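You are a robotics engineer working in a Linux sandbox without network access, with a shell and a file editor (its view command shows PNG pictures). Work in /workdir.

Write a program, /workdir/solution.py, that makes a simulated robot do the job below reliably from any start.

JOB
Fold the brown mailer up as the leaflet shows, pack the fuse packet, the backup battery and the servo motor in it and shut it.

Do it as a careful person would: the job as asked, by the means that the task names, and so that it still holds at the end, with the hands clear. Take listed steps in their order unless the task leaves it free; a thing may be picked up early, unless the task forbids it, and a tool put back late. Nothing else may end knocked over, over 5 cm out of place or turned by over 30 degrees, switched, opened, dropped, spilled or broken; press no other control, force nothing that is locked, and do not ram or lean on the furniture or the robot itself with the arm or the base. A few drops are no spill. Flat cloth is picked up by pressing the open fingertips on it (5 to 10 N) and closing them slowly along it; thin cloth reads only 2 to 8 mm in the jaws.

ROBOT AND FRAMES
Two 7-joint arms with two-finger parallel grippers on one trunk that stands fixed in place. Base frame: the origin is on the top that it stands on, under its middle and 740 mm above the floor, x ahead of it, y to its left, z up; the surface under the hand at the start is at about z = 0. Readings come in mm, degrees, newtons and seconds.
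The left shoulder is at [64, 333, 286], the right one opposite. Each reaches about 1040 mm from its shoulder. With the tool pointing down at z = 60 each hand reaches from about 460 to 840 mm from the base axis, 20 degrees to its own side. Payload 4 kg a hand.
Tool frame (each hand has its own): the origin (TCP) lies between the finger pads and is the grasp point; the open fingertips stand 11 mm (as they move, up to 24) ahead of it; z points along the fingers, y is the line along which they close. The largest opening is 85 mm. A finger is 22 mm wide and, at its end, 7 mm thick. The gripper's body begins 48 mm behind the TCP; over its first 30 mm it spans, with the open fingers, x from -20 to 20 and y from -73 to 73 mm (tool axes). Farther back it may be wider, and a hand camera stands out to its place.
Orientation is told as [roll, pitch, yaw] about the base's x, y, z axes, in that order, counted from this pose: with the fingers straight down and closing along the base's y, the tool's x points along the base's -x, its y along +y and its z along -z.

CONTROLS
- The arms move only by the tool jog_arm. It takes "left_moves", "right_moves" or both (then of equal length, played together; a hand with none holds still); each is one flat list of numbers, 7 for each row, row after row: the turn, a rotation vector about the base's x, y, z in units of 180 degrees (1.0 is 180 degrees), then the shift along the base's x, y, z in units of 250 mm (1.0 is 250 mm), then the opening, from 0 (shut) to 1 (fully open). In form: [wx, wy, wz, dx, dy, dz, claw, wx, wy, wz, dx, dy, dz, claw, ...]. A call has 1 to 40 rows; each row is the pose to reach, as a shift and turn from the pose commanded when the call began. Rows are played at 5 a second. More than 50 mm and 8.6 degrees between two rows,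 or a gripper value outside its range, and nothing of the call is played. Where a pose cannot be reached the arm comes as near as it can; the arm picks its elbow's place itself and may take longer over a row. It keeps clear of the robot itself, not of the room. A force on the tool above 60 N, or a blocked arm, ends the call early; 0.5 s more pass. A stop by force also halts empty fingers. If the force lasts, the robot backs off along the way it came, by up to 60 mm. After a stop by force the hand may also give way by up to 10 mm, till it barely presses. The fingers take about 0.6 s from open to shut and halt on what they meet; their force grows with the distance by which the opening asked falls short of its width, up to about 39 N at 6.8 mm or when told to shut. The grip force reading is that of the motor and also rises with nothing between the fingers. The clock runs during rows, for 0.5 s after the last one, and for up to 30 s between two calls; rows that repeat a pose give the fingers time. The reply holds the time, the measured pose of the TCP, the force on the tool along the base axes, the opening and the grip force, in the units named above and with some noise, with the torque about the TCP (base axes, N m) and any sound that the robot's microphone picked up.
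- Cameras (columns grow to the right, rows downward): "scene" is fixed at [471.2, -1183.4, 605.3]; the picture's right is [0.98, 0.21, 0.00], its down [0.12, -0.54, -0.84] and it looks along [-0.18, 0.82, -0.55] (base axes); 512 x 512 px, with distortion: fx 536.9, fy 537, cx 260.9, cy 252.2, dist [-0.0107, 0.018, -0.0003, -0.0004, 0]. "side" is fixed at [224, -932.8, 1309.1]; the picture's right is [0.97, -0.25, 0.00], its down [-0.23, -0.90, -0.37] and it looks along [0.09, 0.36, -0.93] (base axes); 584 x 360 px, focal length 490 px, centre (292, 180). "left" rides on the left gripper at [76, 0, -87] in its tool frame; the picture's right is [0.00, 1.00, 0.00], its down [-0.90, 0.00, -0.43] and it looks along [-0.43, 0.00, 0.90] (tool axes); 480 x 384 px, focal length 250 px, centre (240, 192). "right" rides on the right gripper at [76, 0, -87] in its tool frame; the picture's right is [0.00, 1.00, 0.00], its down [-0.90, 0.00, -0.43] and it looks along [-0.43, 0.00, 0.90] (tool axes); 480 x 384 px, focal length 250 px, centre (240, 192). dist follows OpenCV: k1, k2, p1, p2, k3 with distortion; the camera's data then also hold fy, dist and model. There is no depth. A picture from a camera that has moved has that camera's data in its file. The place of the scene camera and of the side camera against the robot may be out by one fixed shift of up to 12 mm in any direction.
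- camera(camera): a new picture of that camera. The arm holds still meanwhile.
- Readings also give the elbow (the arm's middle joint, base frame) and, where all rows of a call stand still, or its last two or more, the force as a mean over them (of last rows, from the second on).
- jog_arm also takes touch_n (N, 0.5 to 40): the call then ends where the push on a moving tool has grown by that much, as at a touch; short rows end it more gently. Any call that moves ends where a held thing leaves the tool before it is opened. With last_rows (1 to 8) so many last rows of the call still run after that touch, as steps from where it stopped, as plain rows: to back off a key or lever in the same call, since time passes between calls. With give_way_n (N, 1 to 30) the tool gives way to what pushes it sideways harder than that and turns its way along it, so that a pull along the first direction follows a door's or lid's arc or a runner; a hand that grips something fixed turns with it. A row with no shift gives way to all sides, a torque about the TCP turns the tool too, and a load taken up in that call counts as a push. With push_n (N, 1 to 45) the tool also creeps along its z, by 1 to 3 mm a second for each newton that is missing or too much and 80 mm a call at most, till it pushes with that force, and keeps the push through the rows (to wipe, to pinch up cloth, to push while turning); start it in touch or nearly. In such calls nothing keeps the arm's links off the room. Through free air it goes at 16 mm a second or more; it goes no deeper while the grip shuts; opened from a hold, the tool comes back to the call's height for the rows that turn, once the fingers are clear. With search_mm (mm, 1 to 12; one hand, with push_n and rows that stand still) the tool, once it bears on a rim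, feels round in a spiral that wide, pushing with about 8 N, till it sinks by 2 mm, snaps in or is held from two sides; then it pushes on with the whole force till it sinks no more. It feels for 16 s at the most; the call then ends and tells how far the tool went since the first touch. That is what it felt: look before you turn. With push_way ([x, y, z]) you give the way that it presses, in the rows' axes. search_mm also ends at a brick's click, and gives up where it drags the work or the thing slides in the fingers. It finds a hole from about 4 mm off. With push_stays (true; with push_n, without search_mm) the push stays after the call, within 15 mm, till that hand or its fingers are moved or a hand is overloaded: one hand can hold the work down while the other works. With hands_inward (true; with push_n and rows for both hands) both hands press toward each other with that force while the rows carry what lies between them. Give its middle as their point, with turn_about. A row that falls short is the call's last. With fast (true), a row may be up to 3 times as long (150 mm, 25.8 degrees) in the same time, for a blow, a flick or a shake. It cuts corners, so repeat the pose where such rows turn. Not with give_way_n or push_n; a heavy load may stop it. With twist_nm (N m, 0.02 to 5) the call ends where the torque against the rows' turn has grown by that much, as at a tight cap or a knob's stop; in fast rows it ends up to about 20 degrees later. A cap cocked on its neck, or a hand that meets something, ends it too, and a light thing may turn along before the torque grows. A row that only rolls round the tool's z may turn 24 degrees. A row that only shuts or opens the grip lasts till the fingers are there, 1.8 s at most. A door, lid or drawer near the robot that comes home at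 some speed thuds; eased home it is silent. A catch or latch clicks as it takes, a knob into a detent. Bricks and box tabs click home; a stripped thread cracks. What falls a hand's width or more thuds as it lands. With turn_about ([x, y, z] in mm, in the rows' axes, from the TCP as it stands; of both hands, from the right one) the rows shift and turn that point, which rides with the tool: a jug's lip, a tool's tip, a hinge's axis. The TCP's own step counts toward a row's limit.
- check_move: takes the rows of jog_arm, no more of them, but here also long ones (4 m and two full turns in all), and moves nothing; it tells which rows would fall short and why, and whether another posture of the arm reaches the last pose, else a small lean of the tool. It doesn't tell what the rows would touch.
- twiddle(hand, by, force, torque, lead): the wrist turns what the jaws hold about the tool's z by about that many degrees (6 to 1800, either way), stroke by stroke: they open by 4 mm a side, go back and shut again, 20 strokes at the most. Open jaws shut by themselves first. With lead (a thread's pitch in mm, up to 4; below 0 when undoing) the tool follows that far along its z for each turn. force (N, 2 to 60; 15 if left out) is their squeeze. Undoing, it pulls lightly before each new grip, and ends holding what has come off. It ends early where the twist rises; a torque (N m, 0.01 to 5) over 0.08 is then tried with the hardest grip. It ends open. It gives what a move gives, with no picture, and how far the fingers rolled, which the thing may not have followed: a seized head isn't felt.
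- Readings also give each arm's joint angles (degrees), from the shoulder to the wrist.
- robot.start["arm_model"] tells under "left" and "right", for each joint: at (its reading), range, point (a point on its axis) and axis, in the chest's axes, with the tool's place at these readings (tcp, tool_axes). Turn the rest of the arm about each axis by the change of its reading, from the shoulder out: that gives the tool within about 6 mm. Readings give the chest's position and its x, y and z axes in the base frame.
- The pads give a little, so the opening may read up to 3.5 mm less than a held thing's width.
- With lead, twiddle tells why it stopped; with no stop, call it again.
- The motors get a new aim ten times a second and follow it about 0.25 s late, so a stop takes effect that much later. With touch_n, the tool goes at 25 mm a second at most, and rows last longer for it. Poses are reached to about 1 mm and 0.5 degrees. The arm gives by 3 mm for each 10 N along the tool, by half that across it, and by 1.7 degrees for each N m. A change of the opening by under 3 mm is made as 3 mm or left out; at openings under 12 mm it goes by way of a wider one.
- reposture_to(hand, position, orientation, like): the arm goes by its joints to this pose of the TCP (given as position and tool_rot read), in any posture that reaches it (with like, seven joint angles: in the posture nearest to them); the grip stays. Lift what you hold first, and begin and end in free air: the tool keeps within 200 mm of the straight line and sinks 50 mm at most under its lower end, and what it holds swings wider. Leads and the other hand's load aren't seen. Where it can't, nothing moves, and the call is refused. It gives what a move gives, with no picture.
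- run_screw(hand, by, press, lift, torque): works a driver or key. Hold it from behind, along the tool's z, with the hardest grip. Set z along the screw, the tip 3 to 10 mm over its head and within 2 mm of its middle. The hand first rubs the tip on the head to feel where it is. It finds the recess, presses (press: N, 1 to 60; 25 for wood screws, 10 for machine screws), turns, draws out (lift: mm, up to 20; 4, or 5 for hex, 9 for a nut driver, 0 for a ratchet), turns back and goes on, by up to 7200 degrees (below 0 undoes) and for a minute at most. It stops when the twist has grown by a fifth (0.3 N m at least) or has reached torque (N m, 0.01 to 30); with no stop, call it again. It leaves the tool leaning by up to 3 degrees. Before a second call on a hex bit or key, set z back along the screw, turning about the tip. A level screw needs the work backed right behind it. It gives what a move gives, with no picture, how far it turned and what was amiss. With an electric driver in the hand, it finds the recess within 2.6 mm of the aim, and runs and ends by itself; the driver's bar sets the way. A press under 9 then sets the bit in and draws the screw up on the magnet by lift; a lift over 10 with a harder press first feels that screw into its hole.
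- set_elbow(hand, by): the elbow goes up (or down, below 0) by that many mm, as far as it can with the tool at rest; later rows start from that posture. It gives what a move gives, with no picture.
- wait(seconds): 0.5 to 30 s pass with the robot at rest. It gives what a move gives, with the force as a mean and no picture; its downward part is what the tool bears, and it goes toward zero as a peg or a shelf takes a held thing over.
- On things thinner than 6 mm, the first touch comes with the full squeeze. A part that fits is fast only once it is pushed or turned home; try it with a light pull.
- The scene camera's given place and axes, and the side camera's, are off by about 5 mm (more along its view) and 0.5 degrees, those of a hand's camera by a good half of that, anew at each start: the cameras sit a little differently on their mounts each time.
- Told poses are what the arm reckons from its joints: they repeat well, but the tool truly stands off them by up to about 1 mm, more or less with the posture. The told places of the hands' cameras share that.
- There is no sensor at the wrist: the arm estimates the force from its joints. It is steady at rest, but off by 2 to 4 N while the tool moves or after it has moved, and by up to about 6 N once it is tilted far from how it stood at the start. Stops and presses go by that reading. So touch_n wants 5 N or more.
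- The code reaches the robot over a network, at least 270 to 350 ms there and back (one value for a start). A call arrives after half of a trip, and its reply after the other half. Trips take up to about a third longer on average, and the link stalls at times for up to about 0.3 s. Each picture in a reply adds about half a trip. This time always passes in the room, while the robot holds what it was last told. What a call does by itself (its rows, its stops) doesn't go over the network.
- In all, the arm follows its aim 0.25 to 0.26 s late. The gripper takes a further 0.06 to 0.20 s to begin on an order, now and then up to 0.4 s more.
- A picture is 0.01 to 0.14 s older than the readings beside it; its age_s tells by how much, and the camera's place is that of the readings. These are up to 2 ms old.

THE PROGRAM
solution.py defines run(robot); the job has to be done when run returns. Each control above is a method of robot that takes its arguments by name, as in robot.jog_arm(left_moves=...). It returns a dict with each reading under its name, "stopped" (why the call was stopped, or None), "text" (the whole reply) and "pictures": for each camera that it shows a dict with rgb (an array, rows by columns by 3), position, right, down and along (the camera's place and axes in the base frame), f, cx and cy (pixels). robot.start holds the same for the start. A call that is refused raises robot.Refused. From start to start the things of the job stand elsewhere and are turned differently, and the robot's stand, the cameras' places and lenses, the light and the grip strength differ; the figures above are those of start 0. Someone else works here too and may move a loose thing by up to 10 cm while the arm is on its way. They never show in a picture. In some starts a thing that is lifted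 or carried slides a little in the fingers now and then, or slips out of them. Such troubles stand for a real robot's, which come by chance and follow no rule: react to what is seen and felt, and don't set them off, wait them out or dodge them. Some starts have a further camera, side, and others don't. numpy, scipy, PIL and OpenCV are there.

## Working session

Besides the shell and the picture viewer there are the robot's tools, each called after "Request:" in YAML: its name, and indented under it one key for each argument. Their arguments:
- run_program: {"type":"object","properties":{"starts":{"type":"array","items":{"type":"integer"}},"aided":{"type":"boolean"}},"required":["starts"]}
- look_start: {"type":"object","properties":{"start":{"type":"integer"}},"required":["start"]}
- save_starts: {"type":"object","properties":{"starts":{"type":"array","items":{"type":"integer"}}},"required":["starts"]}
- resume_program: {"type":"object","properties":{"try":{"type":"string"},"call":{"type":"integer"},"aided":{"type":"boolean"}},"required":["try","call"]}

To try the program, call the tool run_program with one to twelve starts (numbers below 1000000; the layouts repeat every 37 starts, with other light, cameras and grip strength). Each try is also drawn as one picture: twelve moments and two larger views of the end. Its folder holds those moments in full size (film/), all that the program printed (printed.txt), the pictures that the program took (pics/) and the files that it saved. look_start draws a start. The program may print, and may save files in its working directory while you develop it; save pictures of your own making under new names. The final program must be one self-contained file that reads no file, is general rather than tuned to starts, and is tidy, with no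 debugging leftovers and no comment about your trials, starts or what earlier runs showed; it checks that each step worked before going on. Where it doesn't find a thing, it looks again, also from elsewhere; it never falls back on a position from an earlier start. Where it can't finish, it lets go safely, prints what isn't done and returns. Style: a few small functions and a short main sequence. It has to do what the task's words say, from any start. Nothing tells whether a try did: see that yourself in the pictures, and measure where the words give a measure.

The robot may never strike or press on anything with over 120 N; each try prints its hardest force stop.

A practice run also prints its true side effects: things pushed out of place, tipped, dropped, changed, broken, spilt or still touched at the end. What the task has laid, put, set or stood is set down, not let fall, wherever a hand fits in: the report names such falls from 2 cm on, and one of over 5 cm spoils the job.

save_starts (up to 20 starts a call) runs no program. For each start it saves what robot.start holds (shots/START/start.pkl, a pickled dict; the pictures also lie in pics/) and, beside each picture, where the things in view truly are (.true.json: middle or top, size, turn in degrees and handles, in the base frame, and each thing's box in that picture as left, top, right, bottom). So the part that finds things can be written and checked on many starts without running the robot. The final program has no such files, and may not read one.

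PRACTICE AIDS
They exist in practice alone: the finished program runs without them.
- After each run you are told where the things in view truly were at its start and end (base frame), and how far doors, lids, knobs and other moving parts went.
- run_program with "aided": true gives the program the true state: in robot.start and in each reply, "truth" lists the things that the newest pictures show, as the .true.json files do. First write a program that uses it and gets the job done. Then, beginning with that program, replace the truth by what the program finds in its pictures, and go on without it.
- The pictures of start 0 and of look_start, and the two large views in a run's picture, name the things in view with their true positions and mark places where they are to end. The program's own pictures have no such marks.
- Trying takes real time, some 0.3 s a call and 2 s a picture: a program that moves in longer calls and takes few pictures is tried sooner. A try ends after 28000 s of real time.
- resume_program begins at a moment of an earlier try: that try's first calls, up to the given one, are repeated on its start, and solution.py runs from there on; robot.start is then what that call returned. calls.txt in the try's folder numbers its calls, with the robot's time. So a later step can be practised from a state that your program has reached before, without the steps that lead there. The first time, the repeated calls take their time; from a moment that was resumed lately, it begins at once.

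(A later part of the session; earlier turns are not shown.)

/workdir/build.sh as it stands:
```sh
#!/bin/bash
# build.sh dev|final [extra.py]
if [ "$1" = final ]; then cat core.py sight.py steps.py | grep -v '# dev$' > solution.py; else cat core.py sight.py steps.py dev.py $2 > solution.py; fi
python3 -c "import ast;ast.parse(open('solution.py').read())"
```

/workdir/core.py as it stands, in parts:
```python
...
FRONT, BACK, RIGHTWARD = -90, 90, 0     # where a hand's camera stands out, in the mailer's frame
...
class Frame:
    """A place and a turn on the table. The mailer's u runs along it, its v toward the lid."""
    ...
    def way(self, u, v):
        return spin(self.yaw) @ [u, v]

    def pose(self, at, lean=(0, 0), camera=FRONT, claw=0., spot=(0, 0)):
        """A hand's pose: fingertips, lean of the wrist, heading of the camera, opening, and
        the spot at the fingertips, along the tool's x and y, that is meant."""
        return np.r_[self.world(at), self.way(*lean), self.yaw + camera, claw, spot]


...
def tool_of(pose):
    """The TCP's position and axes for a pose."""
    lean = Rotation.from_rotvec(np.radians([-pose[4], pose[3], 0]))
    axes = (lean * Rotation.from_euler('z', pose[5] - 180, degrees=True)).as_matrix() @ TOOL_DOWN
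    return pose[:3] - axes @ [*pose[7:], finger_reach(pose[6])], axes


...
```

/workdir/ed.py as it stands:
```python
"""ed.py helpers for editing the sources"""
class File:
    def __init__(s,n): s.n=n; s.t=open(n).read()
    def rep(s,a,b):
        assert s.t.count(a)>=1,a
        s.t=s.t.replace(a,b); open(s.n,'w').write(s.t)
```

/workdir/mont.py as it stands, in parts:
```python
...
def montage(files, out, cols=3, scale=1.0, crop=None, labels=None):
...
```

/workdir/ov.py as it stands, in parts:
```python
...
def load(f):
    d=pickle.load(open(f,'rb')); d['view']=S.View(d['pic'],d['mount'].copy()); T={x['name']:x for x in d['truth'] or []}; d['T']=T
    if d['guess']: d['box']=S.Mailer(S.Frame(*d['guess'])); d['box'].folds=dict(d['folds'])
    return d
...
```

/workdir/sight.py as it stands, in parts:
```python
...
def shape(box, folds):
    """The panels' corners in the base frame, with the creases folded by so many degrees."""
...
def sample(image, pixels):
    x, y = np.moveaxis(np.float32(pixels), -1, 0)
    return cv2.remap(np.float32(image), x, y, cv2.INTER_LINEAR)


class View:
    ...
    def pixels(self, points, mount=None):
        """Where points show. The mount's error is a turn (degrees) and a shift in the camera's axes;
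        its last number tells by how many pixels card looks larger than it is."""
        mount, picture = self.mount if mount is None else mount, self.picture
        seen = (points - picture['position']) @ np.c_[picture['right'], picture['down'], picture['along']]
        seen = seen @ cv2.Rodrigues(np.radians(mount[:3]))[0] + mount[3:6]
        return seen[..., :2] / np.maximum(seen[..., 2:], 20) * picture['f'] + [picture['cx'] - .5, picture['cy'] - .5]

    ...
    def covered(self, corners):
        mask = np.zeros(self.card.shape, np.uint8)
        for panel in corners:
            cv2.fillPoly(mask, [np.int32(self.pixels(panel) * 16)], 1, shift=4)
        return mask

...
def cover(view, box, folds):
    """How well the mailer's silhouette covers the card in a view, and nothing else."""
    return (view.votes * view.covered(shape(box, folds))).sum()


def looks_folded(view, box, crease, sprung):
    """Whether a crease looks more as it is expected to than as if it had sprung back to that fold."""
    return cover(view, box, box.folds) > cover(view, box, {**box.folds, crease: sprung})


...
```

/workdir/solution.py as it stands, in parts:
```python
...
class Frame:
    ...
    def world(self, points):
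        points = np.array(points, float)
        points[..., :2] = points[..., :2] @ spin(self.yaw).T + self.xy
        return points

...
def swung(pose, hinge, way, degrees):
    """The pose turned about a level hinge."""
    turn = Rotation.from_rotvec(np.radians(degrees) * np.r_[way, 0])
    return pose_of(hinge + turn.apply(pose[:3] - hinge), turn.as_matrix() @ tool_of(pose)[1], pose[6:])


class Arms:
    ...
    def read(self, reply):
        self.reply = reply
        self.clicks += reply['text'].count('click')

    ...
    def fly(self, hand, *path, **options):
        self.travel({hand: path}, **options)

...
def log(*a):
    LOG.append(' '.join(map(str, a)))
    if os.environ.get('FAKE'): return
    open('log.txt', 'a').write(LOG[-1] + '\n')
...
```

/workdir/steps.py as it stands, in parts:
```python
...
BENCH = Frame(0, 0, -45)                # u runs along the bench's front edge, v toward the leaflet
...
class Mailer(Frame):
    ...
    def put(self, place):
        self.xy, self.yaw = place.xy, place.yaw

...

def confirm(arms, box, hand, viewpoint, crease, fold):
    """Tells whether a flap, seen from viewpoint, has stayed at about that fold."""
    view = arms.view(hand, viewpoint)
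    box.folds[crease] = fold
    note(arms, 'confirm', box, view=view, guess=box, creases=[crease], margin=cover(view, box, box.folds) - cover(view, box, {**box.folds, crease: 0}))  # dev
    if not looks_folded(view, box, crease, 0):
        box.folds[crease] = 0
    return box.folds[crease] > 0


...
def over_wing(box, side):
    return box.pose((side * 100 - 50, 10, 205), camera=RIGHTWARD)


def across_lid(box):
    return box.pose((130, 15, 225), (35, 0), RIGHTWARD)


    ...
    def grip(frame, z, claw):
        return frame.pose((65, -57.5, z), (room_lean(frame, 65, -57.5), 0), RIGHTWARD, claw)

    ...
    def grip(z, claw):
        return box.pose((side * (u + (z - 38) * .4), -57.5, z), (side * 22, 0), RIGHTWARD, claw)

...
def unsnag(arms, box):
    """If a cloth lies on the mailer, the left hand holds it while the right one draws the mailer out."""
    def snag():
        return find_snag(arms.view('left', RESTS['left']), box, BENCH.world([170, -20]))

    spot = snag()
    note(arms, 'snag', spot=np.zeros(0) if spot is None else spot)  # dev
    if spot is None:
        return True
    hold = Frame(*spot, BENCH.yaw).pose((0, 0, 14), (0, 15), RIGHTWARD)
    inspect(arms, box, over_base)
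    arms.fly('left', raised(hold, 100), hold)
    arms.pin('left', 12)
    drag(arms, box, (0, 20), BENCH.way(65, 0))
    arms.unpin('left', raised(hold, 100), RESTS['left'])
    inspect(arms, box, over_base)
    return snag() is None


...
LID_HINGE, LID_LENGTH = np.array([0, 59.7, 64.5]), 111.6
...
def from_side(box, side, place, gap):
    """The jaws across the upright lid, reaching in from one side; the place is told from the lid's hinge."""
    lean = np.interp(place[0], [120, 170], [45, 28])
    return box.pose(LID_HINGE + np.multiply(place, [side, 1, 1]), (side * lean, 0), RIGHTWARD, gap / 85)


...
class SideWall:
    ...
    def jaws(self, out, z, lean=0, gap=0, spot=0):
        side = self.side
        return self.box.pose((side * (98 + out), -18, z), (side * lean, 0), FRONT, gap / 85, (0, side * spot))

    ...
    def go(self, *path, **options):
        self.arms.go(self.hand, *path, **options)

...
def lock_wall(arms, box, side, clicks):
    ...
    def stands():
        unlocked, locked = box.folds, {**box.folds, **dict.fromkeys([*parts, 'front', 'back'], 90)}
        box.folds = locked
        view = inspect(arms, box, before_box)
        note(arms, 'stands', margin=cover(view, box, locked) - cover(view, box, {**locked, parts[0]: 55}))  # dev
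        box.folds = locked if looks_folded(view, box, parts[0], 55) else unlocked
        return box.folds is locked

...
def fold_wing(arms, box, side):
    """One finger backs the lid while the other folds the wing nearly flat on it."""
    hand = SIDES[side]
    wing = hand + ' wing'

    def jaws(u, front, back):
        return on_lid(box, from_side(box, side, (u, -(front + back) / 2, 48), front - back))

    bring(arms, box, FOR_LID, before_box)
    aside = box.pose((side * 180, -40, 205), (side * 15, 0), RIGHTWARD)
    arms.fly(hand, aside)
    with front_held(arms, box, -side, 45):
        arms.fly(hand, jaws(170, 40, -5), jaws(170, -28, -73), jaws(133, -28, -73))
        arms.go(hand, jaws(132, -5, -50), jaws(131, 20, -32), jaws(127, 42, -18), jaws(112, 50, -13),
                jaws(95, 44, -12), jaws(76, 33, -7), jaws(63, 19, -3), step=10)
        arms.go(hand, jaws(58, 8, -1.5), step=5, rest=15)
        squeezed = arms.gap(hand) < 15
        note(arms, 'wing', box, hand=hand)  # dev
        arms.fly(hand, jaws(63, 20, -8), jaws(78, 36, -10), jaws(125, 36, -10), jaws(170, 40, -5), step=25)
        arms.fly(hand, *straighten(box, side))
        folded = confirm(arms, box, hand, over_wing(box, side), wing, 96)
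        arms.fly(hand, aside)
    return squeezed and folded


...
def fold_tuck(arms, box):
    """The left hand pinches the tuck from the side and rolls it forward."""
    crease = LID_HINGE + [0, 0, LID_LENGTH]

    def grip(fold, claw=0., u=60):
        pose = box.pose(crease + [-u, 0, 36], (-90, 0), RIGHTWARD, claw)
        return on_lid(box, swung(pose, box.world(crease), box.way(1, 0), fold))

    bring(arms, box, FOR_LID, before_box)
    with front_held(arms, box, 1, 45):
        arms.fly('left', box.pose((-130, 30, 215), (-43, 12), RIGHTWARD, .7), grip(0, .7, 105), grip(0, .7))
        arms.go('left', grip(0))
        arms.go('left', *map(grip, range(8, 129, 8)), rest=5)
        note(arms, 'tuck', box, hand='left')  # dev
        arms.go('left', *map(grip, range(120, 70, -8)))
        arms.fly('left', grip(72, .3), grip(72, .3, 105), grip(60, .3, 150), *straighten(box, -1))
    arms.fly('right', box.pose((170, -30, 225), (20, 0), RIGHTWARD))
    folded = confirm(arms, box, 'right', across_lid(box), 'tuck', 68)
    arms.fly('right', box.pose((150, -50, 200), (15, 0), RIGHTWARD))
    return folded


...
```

```bash
cd /workdir && cat > e5.py <<'EOF'
import glob, sys, numpy as np, ov, solution as S
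for f in sorted(sum((glob.glob(f'runs/{r}_*/v*.pkl') for r in sys.argv[1].split(',')), [])):
    d = ov.load(f)
    if d['tag'] != 'confirm' or d['creases'] == ['tuck']: continue
    c = d['creases'][0]; box = d['box']
    t = d['T'].get('brown mailer ' + c.replace(' wing', ' lid wing'), {}).get('now')
    cov = {a: S.cover(d['view'], box, {**box.folds, c: a}) for a in (*range(0, 70, 8), 96)}
    print(f[5:], c[0], t, [int(cov[96] - v) for a, v in cov.items() if a < 96])
EOF
python3 e5.py 074,079,080,083,087
```

```text
074_start49/v255.pkl r 98.2 [1755, 1483, 1154, 803, 472, 167, 22, 44, 9]
074_start49/v284.pkl l 96.0 [1719, 1807, 1787, 1750, 1681, 1572, 1495, 1336, 1109]
074_start50/v307.pkl r 97.8 [2181, 1852, 1530, 1138, 729, 315, 37, 40, 1]
074_start50/v336.pkl l 96.6 [1733, 1787, 1802, 1765, 1687, 1620, 1493, 1324, 1106]
074_start51/v253.pkl r 44.5 [2054, 1824, 1478, 1160, 773, 368, 109, -55, 11]
074_start51/v282.pkl l 95.3 [1758, 1814, 1823, 1791, 1759, 1648, 1551, 1365, 1184]
074_start52/v251.pkl r 96.8 [1935, 1665, 1308, 942, 599, 220, 7, 61, 9]
074_start52/v280.pkl l 95.1 [1673, 1687, 1697, 1686, 1631, 1506, 1401, 1190, 979]
074_start53/v246.pkl r 96.7 [1823, 1555, 1248, 879, 504, 154, 12, 63, 12]
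074_start53/v275.pkl l 96.5 [1758, 1760, 1779, 1783, 1717, 1602, 1513, 1307, 1070]
074_start55/v246.pkl r 97.3 [2122, 1878, 1531, 1141, 764, 354, 72, 42, 9]
074_start55/v275.pkl l 96.6 [1611, 1653, 1665, 1601, 1582, 1481, 1316, 1157, 887]
074_start56/v249.pkl r 97.7 [1706, 1430, 1084, 780, 382, 111, 5, 69, 5]
074_start56/v278.pkl l 98.1 [1136, 1191, 965, 527, 15, -428, -713, -796, -789]
079_start54/v231.pkl r 98.0 [1625, 1338, 1048, 733, 414, 124, 5, 55, 4]
079_start54/v259.pkl l 96.9 [1755, 1808, 1821, 1810, 1733, 1644, 1507, 1309, 1033]
079_start56/v249.pkl r 96.1 [1574, 1274, 1017, 648, 321, 86, 23, 59, 6]
079_start56/v277.pkl l 97.9 [1432, 1487, 1472, 1415, 1356, 1255, 1092, 889, 619]
079_start57/v247.pkl r 96.5 [1950, 1683, 1385, 1020, 649, 295, 64, 38, 11]
079_start57/v275.pkl l 96.2 [1678, 1713, 1721, 1697, 1630, 1558, 1419, 1259, 1022]
079_start58/v249.pkl r 96.5 [1907, 1614, 1290, 903, 564, 191, 49, 69, 12]
079_start58/v277.pkl l 97.7 [1764, 1793, 1805, 1782, 1743, 1638, 1548, 1336, 1109]
079_start59/v250.pkl r 95.7 [1729, 1460, 1122, 817, 466, 153, 28, 62, 8]
079_start59/v278.pkl l 97.3 [1796, 1837, 1839, 1801, 1723, 1591, 1467, 1217, 951]
079_start60/v248.pkl r 96.9 [1909, 1589, 1279, 921, 500, 187, 38, 69, 15]
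079_start60/v276.pkl l 95.6 [1708, 1770, 1751, 1734, 1658, 1566, 1434, 1264, 1066]
079_start61/v290.pkl r 96.9 [1885, 1638, 1282, 1000, 653, 279, 62, 68, 46]
079_start61/v318.pkl l 97.5 [1446, 1482, 1479, 1420, 1357, 1250, 1067, 863, 588]
079_start62/v272.pkl r 96.9 [1438, 1182, 907, 562, 254, 70, 16, 37, 0]
079_start62/v300.pkl l 96.7 [1741, 1758, 1758, 1758, 1699, 1602, 1466, 1334, 1116]
080_start63/v249.pkl r 96.5 [1966, 1686, 1392, 1020, 681, 273, 62, 22, -4]
080_start63/v277.pkl l 96.9 [1689, 1737, 1770, 1730, 1626, 1553, 1429, 1278, 1059]
080_start64/v259.pkl r 96.0 [1878, 1595, 1235, 910, 552, 172, 32, 45, 19]
080_start64/v287.pkl l 95.4 [1561, 1581, 1585, 1548, 1480, 1385, 1237, 1021, 718]
080_start65/v258.pkl r 97.4 [2030, 1752, 1394, 1067, 673, 269, 61, 58, 12]
080_start65/v286.pkl l 96.1 [1719, 1782, 1786, 1734, 1707, 1592, 1489, 1267, 1017]
080_start66/v243.pkl r 97.1 [1724, 1460, 1148, 815, 442, 117, 7, 43, 0]
080_start66/v271.pkl l 96.1 [1732, 1755, 1757, 1759, 1702, 1598, 1493, 1304, 1129]
080_start67/v242.pkl r 98.0 [1987, 1667, 1338, 985, 598, 247, 55, 58, 3]
080_start67/v270.pkl l 97.2 [1364, 1383, 1399, 1356, 1290, 1177, 991, 796, 484]
080_start68/v249.pkl r 96.7 [2020, 1748, 1377, 1016, 623, 220, 35, 45, 3]
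080_start68/v277.pkl l 97.8 [1731, 1736, 1741, 1743, 1677, 1577, 1474, 1312, 1093]
080_start69/v259.pkl r 96.2 [1793, 1534, 1202, 855, 488, 178, 29, 50, 10]
080_start69/v287.pkl l 96.9 [1723, 1725, 1730, 1731, 1665, 1563, 1464, 1295, 1064]
080_start70/v260.pkl r 97.8 [1754, 1524, 1205, 849, 505, 187, 16, 44, 2]
080_start70/v288.pkl l 97.0 [1741, 1809, 1813, 1747, 1734, 1636, 1466, 1292, 1071]
083_start51/v248.pkl r 97.5 [1991, 1689, 1400, 1055, 700, 345, 72, 41, 19]
083_start71/v266.pkl r 97.7 [1952, 1691, 1373, 1007, 630, 302, 33, 51, 6]
083_start71/v294.pkl l 98.1 [1488, 1544, 1503, 1497, 1446, 1310, 1190, 944, 702]
083_start72/v247.pkl r 96.8 [1774, 1490, 1188, 791, 428, 141, 24, 38, -6]
083_start72/v275.pkl l 98.0 [1720, 1752, 1777, 1761, 1669, 1602, 1467, 1333, 1100]
083_start73/v231.pkl r 96.5 [1546, 1339, 1049, 730, 394, 139, 21, 76, 18]
083_start73/v259.pkl l 95.8 [1804, 1851, 1853, 1784, 1769, 1641, 1503, 1337, 1101]
087_start46/v273.pkl r 96.3 [2016, 1737, 1407, 1057, 689, 324, 72, 34, 48]
087_start46/v301.pkl l 97.5 [1763, 1788, 1791, 1805, 1741, 1630, 1530, 1352, 1174]
087_start51/v279.pkl r 97.2 [1893, 1649, 1350, 985, 612, 273, 53, 35, 3]
087_start51/v307.pkl l 24.1 [181, -178, -713, -1346, -1216, -711, -259, -2, 143]
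087_start61/v264.pkl r 96.4 [1810, 1507, 1227, 860, 501, 233, 38, 52, 49]
087_start61/v292.pkl l 96.7 [1255, 1289, 1283, 1225, 1154, 1015, 891, 652, 398]
087_start68/v254.pkl r 97.0 [2137, 1810, 1497, 1074, 640, 257, 22, 46, -2]
087_start68/v282.pkl l 97.9 [1719, 1736, 1751, 1748, 1705, 1595, 1474, 1323, 1142]
087_start83/v279.pkl r 96.9 [1693, 1394, 1135, 768, 438, 143, 18, 68, 2]
087_start83/v307.pkl l 96.3 [1719, 1746, 1757, 1734, 1670, 1591, 1437, 1290, 1063]
087_start9/v270.pkl r 96.5 [1958, 1674, 1352, 958, 555, 232, 20, 63, 2]
087_start9/v298.pkl l 97.0 [1684, 1709, 1713, 1729, 1634, 1562, 1439, 1320, 1105]
```

```bash
cd /workdir && cat > e5.py <<'EOF'
import glob, sys, numpy as np, ov, solution as S
last = None
for f in sorted(sum((glob.glob(f'runs/{r}_*/v*.pkl') for r in sys.argv[1].split(',')), [])):
    d = ov.load(f)
    if d['tag'] == 'confirm' and d['creases'] != ['tuck']: last = d['creases'][0]; continue
    if last is None or d['tag'] != 'inspect' or not d['place']: continue
    c, last = last, None
    box = d['box']; box.put(S.Frame(*d['place']))
    t = d['T'].get('brown mailer ' + c.replace(' wing', ' lid wing'), {}).get('now')
    cov = {a: S.cover(d['view'], box, {**box.folds, c: a}) for a in (*range(0, 80, 10), 96)}
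    print(f[5:], c[0], t, [int(cov[96] - v) for a, v in cov.items() if a < 96])
EOF
python3 e5.py 074,080,087; python3 ov.py v/a.png 2 0.5 runs/087_start51/v311.pkl runs/087_start51/v283.pkl runs/074_start56/v282.pkl runs/074_start56/v278.pkl 2>&1 | tail -1
```

```text
074_start49/v259.pkl r 98.2 [1602, 2127, 2554, 2788, 2906, 2854, 2667, 2113]
074_start49/v288.pkl l 96.0 [1151, 1277, 1250, 1189, 1184, 1230, 1183, 1096]
074_start50/v311.pkl r 97.8 [808, 1247, 1650, 1887, 2001, 1974, 1752, 1291]
074_start50/v340.pkl l 96.6 [714, 1270, 1743, 2043, 2162, 2050, 1680, 1126]
074_start51/v257.pkl r 44.4 [-1371, -1856, -2357, -2842, -3209, -3421, -3053, -2419]
074_start51/v286.pkl l 95.3 [1175, 1783, 2233, 2558, 2628, 2509, 2174, 1607]
074_start52/v255.pkl r 96.8 [-947, -1308, -1630, -1888, -2002, -1917, -1573, -1181]
074_start52/v284.pkl l 95.0 [1658, 2246, 2716, 3016, 3100, 2964, 2595, 2030]
074_start53/v250.pkl r 96.7 [1807, 2328, 2712, 2954, 3043, 2995, 2732, 2159]
074_start53/v279.pkl l 96.5 [401, 745, 1111, 1346, 1434, 1301, 863, 351]
074_start55/v250.pkl r 97.3 [1740, 2223, 2582, 2819, 2975, 2965, 2795, 2351]
074_start55/v279.pkl l 96.6 [434, 354, 285, 211, 174, 190, 244, 295]
074_start56/v253.pkl r 97.7 [1757, 2252, 2596, 2836, 2953, 2919, 2630, 2100]
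074_start56/v282.pkl l 98.0 [925, 1524, 1919, 2220, 2334, 2140, 1796, 1216]
080_start63/v253.pkl r 96.5 [-1031, -1345, -1606, -1793, -1894, -1821, -1543, -1139]
080_start63/v281.pkl l 96.8 [1912, 2498, 2942, 3190, 3266, 3104, 2718, 2099]
080_start64/v263.pkl r 96.0 [-949, -1342, -1654, -1821, -1928, -1842, -1476, -1060]
080_start64/v291.pkl l 95.3 [1878, 2527, 2981, 3296, 3381, 3197, 2806, 2239]
080_start65/v262.pkl r 97.4 [1576, 2126, 2507, 2736, 2823, 2805, 2587, 2105]
080_start65/v290.pkl l 96.0 [163, 662, 1133, 1444, 1539, 1401, 1010, 489]
080_start66/v247.pkl r 97.1 [74, 277, 456, 695, 788, 758, 497, -1]
080_start66/v275.pkl l 96.0 [1323, 1917, 2381, 2669, 2757, 2627, 2300, 1762]
080_start67/v246.pkl r 98.0 [1645, 2141, 2520, 2772, 2893, 2855, 2613, 2134]
080_start67/v274.pkl l 97.2 [154, 615, 1041, 1351, 1421, 1245, 921, 403]
080_start68/v253.pkl r 96.7 [1203, 1725, 2149, 2404, 2530, 2513, 2279, 1769]
080_start68/v281.pkl l 97.8 [1568, 2178, 2710, 3013, 3110, 2910, 2493, 1848]
080_start69/v263.pkl r 96.2 [948, 1337, 1625, 1791, 1814, 1790, 1529, 1059]
080_start69/v291.pkl l 96.8 [464, 1130, 1636, 1995, 2095, 1949, 1567, 997]
080_start70/v264.pkl r 97.8 [-345, 41, 453, 742, 890, 785, 434, -129]
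080_start70/v292.pkl l 96.9 [1818, 2456, 2913, 3222, 3313, 3194, 2831, 2175]
087_start46/v277.pkl r 96.3 [1852, 2377, 2756, 3018, 3117, 3094, 2860, 2349]
087_start46/v305.pkl l 97.4 [1415, 2088, 2587, 2932, 3032, 2905, 2467, 1855]
087_start51/v283.pkl r 97.2 [678, 1023, 1348, 1598, 1693, 1667, 1470, 1021]
087_start51/v311.pkl l 24.1 [-1623, -2253, -2400, -2035, -1781, -1670, -1684, -1379]
087_start61/v268.pkl r 96.4 [-331, 3, 371, 606, 720, 686, 383, -28]
087_start61/v296.pkl l 96.6 [1994, 2596, 3034, 3330, 3375, 3208, 2842, 2258]
087_start68/v258.pkl r 96.9 [1412, 1963, 2358, 2631, 2758, 2721, 2496, 2011]
087_start68/v286.pkl l 97.9 [1552, 2220, 2733, 3035, 3102, 2925, 2503, 1885]
087_start83/v283.pkl r 96.9 [929, 1426, 1801, 2051, 2138, 2123, 1906, 1382]
087_start83/v311.pkl l 96.2 [1508, 2100, 2527, 2770, 2824, 2626, 2237, 1647]
087_start9/v274.pkl r 96.5 [853, 1342, 1752, 1980, 2072, 2050, 1847, 1311]
087_start9/v302.pkl l 96.9 [1403, 2013, 2456, 2753, 2828, 2661, 2344, 1734]
```

```bash
cd /workdir && cat > e6.py <<'EOF'
import numpy as np, ov, solution as S
d = ov.load('runs/087_start51/v279.pkl'); box = d['box']; v = d['view']
def at(pose):
    p, a = S.tool_of(pose)
    v.picture.update(position=p + a @ [76, 0, -87], right=a @ [0, 1, 0], down=a @ [-.9, 0, -.43], along=a @ [-.43, 0, .9])
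for side, c in ((1, 'right wing'), (-1, 'left wing')):
  for uv in ([(50, 10), (35, -10), (25, -10), (35, -25), (15, 0)] if side > 0 else [(-150, 10), (-150, -10)]):
    at(box.pose((*uv, 205), camera=0))
    m = lambda a: v.covered(S.shape(box, {**box.folds, c: a})) * v.clear
    print(c, uv, [int(abs(m(a) - m(96)).sum()) for a in range(0, 90, 10)])
EOF
python3 e6.py
```

```text
right wing (50, 10) [2193, 1842, 1432, 933, 436, 42, 60, 0, 0]
right wing (35, -10) [3503, 3205, 2834, 2335, 1750, 1127, 501, 39, 0]
right wing (25, -10) [3654, 3452, 3209, 2826, 2275, 1659, 998, 374, 0]
right wing (35, -25) [4318, 4007, 3554, 3001, 2330, 1647, 881, 180, 0]
right wing (15, 0) [2834, 2779, 2691, 2529, 2288, 1867, 1311, 705, 134]
left wing (-150, 10) [1800, 1843, 1863, 1816, 1671, 1521, 1269, 955, 533]
left wing (-150, -10) [2589, 2609, 2586, 2463, 2282, 2044, 1674, 1261, 714]
```

```bash
cd /workdir && python3 - <<'EOF'
import ov, mont, numpy as np, cv2, solution as S
ims=[]
for f in ('runs/074_start56/v278.pkl','runs/087_start61/v292.pkl','runs/087_start51/v307.pkl','runs/087_start61/v264.pkl'):
    d=ov.load(f); v=d['view']; im=np.uint8(v.picture['rgb']).copy()
    for C in S.shape(d['box'], d['box'].folds): cv2.polylines(im,[np.int32(v.pixels(C))],True,(0,255,0),1)
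    ims += [im, np.uint8(np.dstack([v.votes*127+128]*3))]
mont.montage(ims,'v/a.png',4,0.7)
EOF
```

```text
(no output)
```

View /workdir/v/a.png

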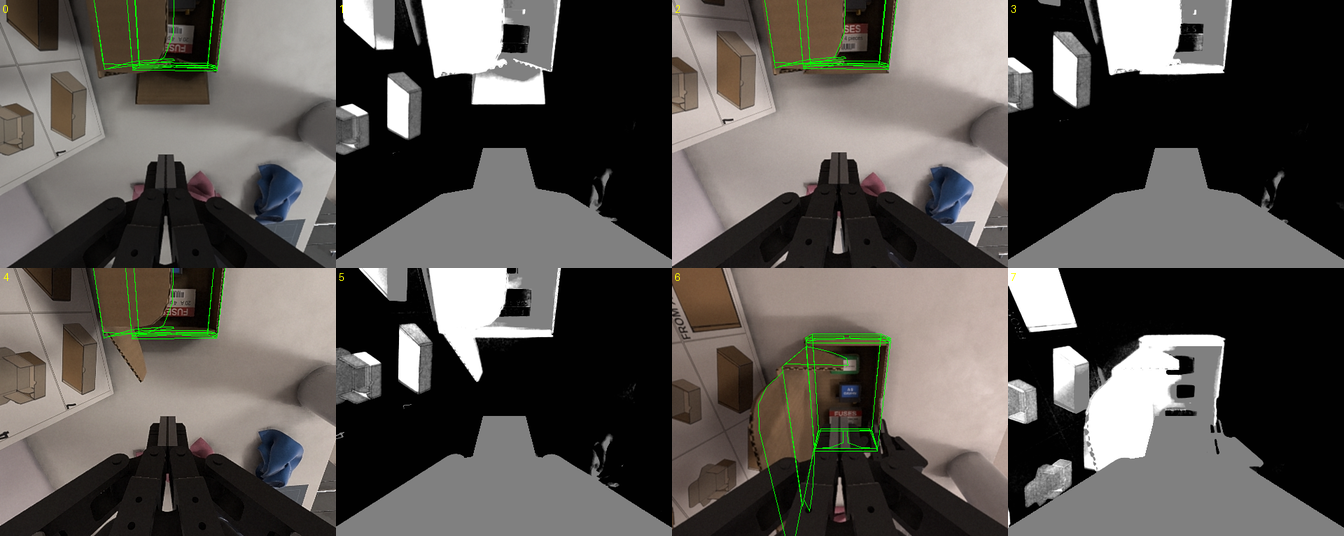

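```bash
cd /workdir && python3 - <<'EOF'
from ed import File
s=File('sight.py')
s.rep('''def looks_folded(view, box, crease, sprung):
    """Whether a crease looks more as it is expected to than as if it had sprung back to that fold."""
    return cover(view, box, box.folds) > cover(view, box, {**box.folds, crease: sprung})
''','''def looks_folded(view, box, crease, sprung):
    """Whether a crease looks more as it is expected to than as if it had sprung back to any of those folds."""
    return cover(view, box, box.folds) > max(cover(view, box, {**box.folds, crease: fold}) for fold in sprung)
''')
s=File('steps.py')
s.rep('''def confirm(arms, box, hand, viewpoint, crease, fold):
    """Tells whether a flap, seen from viewpoint, has stayed at about that fold."""''','''def confirm(arms, box, hand, viewpoint, crease, fold, sprung):
    """Tells whether a flap, seen from viewpoint, has stayed at about that fold."""''')
s.rep("margin=cover(view, box, box.folds) - cover(view, box, {**box.folds, crease: 0}))","margin=[cover(view, box, box.folds) - cover(view, box, {**box.folds, crease: a}) for a in sprung])")
s.rep("if not looks_folded(view, box, crease, 0):","if not looks_folded(view, box, crease, sprung):")
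s.rep("looks_folded(view, box, parts[0], 55)","looks_folded(view, box, parts[0], [55])")
s.rep("over_wing(box, side), wing, 96)","over_wing(box, side), wing, 96, range(0, 51, 10))")
s.rep("across_lid(box), 'tuck', 68)","across_lid(box), 'tuck', 68, [0])")
s.rep("box.pose((side * 100 - 50, 10, 205), camera=RIGHTWARD)","box.pose((side * 92 - 57, -10, 205), camera=RIGHTWARD)")
s.rep('''        arms.go(hand, jaws(132, -5, -50), jaws(131, 20, -32), jaws(127, 42, -18), jaws(112, 50, -13),
                jaws(95, 44, -12), jaws(76, 33, -7), jaws(63, 19, -3), step=10)''','''        arms.go(hand, jaws(132, -5, -50), jaws(130, 18, -31), jaws(124, 35, -18), jaws(111, 43, -13),
                jaws(95, 42, -12), jaws(76, 33, -7), jaws(63, 19, -3), step=10)''')
s.rep("BENCH.way(65, 0)","BENCH.way(80, 0)")
EOF
./build.sh dev; python3 allfake.py 2>/dev/null | grep -v "after shut\|after astride\|after latched" | tail -20; cat sm.sh
```

```text
== 27 [250.0, -416.0] -73.0
   t 691
== 28 [250.0, -396.0] -22.0
   t 693
== 29 [288.0, -367.0] -17.0
   t 687
== 30 [275.0, -420.0] -44.0
   t 679
== 31 [228.0, -396.0] -50.0
   t 692
== 32 [275.0, -456.0] -42.0
   t 668
== 33 [318.0, -444.0] -69.0
   t 631
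== 34 [260.0, -393.0] -45.0
   t 700
== 35 [311.0, -368.0] 79.0
   t 671
== 36 [311.0, -337.0] 26.0
   t 655
#!/bin/bash
# sm.sh run : one short summary per start
for d in runs/$1_start*; do echo "== ${d##*_} ears: $(grep -A2 -E ' curl ' $d/log.txt | grep -E 'pinch' | sed -E 's/.*(LFE=[0-9]+).*(RFE=[0-9]+).*/\1 \2;/' | cut -c1-20| tr '\n' ' ') stands: $(grep ' stands ' $d/log.txt | sed -E 's/.*margin=([-0-9]+).*/\1/' | tr '\n' ' ') wing: $(grep ' wing err' $d/log.txt | sed -E 's/.*F(\[[^]]*\]) gap ([0-9.]+).*/\1 \2/' | tr '\n' ' ') conf: $(grep ' confirm ' $d/log.txt | sed -E 's/.*margin=([-0-9]+).*/\1/' | tr '\n' ' ') lid $(grep ' lid lid' $d/log.txt | sed -E 's/.* lid lid=([-0-9]+).*/\1/'| tr '\n' ' ') minshare $(grep -o 'share=[0-9.]*' $d/log.txt | cut -c7- | sort -n | head -3 | tr '\n' ' ')"; grep -E 'TROUBLE|AGAIN' $d/log.txt | sed -e 's/|.*//' | cut -c1-150; done
```

```bash
cd /workdir && python3 allfake.py 2>/dev/null | grep -v "after shut\|after astride\|after latched" | grep -v '^==\|^   t ' | head; sed -i 's/margin=(\[-0-9\]+).\*\/\\1\/. | tr .\\n. . .) lid/XX/' sm.sh; python3 - <<'EOF'
s=open('/workdir/sm.sh').read()
s=s.replace("""conf: $(grep ' confirm ' $d/log.txt | sed -E 's/.*margin=([-0-9]+).*/\\1/'""","""conf: $(grep ' confirm ' $d/log.txt | sed -E 's/.*margin=\\[([^]]*)\\].*/\\1/; s/.* ([-0-9.]+) *$/\\1/'""")
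open('/workdir/sm.sh','w').write(s)
EOF
./build.sh final; awk 'length>120{print FILENAME": "FNR": "length}' solution.py; python3 -m pyflakes solution.py 2>&1 | head; wc solution.py
```

```text
solution.py: 359: 124
solution.py: 474: 121
solution.py: 646: 122
solution.py: 924: 121
python3.13: No module named pyflakes
 1227  7076 56782 solution.py
```

```bash
cd /workdir && for n in 359 474 646 924; do sed -n "$((n-1)),$((n+1))p" solution.py; echo; done; python3 - <<'EOF'
import ast,re
src=open('solution.py').read(); t=ast.parse(src)
names=[n.name for n in ast.walk(t) if isinstance(n,(ast.FunctionDef,ast.ClassDef))]+[x.id for n in t.body if isinstance(n,ast.Assign) for tg in n.targets for x in ast.walk(tg) if isinstance(x,ast.Name)]
for n in set(names):
    c=len(re.findall(r'\b'+n+r'\b',src))
    if c<2: print('unused',n)
# unused locals
for f in ast.walk(t):
    if isinstance(f,ast.FunctionDef):
        st={x.id for x in ast.walk(f) if isinstance(x,ast.Name) and isinstance(x.ctx,ast.Store)}|{a.arg for a in f.args.args}
        ld={x.id for x in ast.walk(f) if isinstance(x,ast.Name) and isinstance(x.ctx,ast.Load)}
        u=st-ld-{'_','self'}
        if u: print(f.name,u)
EOF
```

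```text
        keep = np.flatnonzero((abs(inside) > .9) & (sample(abs(self.votes) + 4 * self.card * (1 - self.card)
                                                           * self.clear, rays)[:, len(offsets) // 2 + 4:].min(axis=1) > .3))
        return keep, normals[keep], (at + edge[:, None] * normals)[keep], plain[keep]

BENCH = Frame(0, 0, -45)                # u runs along the bench's front edge, v toward the leaflet
RESTS = {'left': BENCH.pose((170, 90, 280), (-10, 0), RIGHTWARD), 'right': BENCH.pose((620, -90, 300), camera=RIGHTWARD)}
LOOKOUTS = [BENCH.pose((620, -90, 330), (0, -15), BACK), BENCH.pose((600, -70, 170), camera=RIGHTWARD),

    box.folds['front'] = sprung
    arms.fly(hand, grip(38, .5), grip(38, .5), grip(130, .5), box.pose((side * 190, -40, 140), (side * 20, 0), RIGHTWARD))


    def grip(tilt, gap=0, u=65):
        return swung(from_side(box, 1, (u, behind, 70), gap), box.world(LID_HINGE + [0, behind, 0]), box.way(1, 0), tilt)


play {'flat'}
```

```bash
cd /workdir && python3 - <<'EOF'
from ed import File
s=File('sight.py')
s.rep('''        keep = np.flatnonzero((abs(inside) > .9) & (sample(abs(self.votes) + 4 * self.card * (1 - self.card)
                                                           * self.clear, rays)[:, len(offsets) // 2 + 4:].min(axis=1) > .3))
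''','''        visible = sample(abs(self.votes) + 4 * self.card * (1 - self.card) * self.clear, rays)
        keep = np.flatnonzero((abs(inside) > .9) & (visible[:, len(offsets) // 2 + 4:].min(axis=1) > .3))
''')
s=File('steps.py')
s.rep('''RESTS = {'left': BENCH.pose((170, 90, 280), (-10, 0), RIGHTWARD), 'right': BENCH.pose((620, -90, 300), camera=RIGHTWARD)}
''','''RESTS = {'left': BENCH.pose((170, 90, 280), (-10, 0), RIGHTWARD),
         'right': BENCH.pose((620, -90, 300), camera=RIGHTWARD)}
''')
s.rep('''    arms.fly(hand, grip(38, .5), grip(38, .5), grip(130, .5), box.pose((side * 190, -40, 140), (side * 20, 0), RIGHTWARD))
''','''    aside = box.pose((side * 190, -40, 140), (side * 20, 0), RIGHTWARD)
    arms.fly(hand, grip(38, .5), grip(38, .5), grip(130, .5), aside)
''')
s.rep('''        return swung(from_side(box, 1, (u, behind, 70), gap), box.world(LID_HINGE + [0, behind, 0]), box.way(1, 0), tilt)
''','''        hinge = box.world(LID_HINGE + [0, behind, 0])
        return swung(from_side(box, 1, (u, behind, 70), gap), hinge, box.way(1, 0), tilt)
''')
EOF
./build.sh final; awk 'length>120{print FILENAME": "FNR": "length}' solution.py; ./build.sh dev; python3 allfake.py 0 9 14 2>&1 | tail
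```

```text
[159 t=441 after shut] l: J4 40..40 J5 27..27 J6 87..87 J7 57..57 gap (16, 21, 34) low 47 self 248
[160 t=446 after astride] l: J4 40..42 J5 28..35 J6 87..87 J7 52..57 gap (15, 21, 34) low 25 self 248
[161 t=448 after latched] l: J4 42..42 J5 36..36 J6 87..87 J7 51..51 gap (19, 21, 34) low 22 self 248
   t 697
== 14 [242.0, -384.0] -37.0
[160 t=438 after shut] l: J4 39..61 J5 -0..26 J6 60..87 J7 58..76 gap (17, 21, 34) low 47 self 248
[161 t=440 after shut] l: J4 40..40 J5 27..27 J6 87..87 J7 57..57 gap (16, 21, 34) low 47 self 248
[162 t=444 after astride] l: J4 40..42 J5 29..35 J6 87..87 J7 52..57 gap (15, 21, 34) low 25 self 248
[163 t=446 after latched] l: J4 42..42 J5 36..36 J6 87..87 J7 51..51 gap (19, 21, 34) low 22 self 248
   t 696
```

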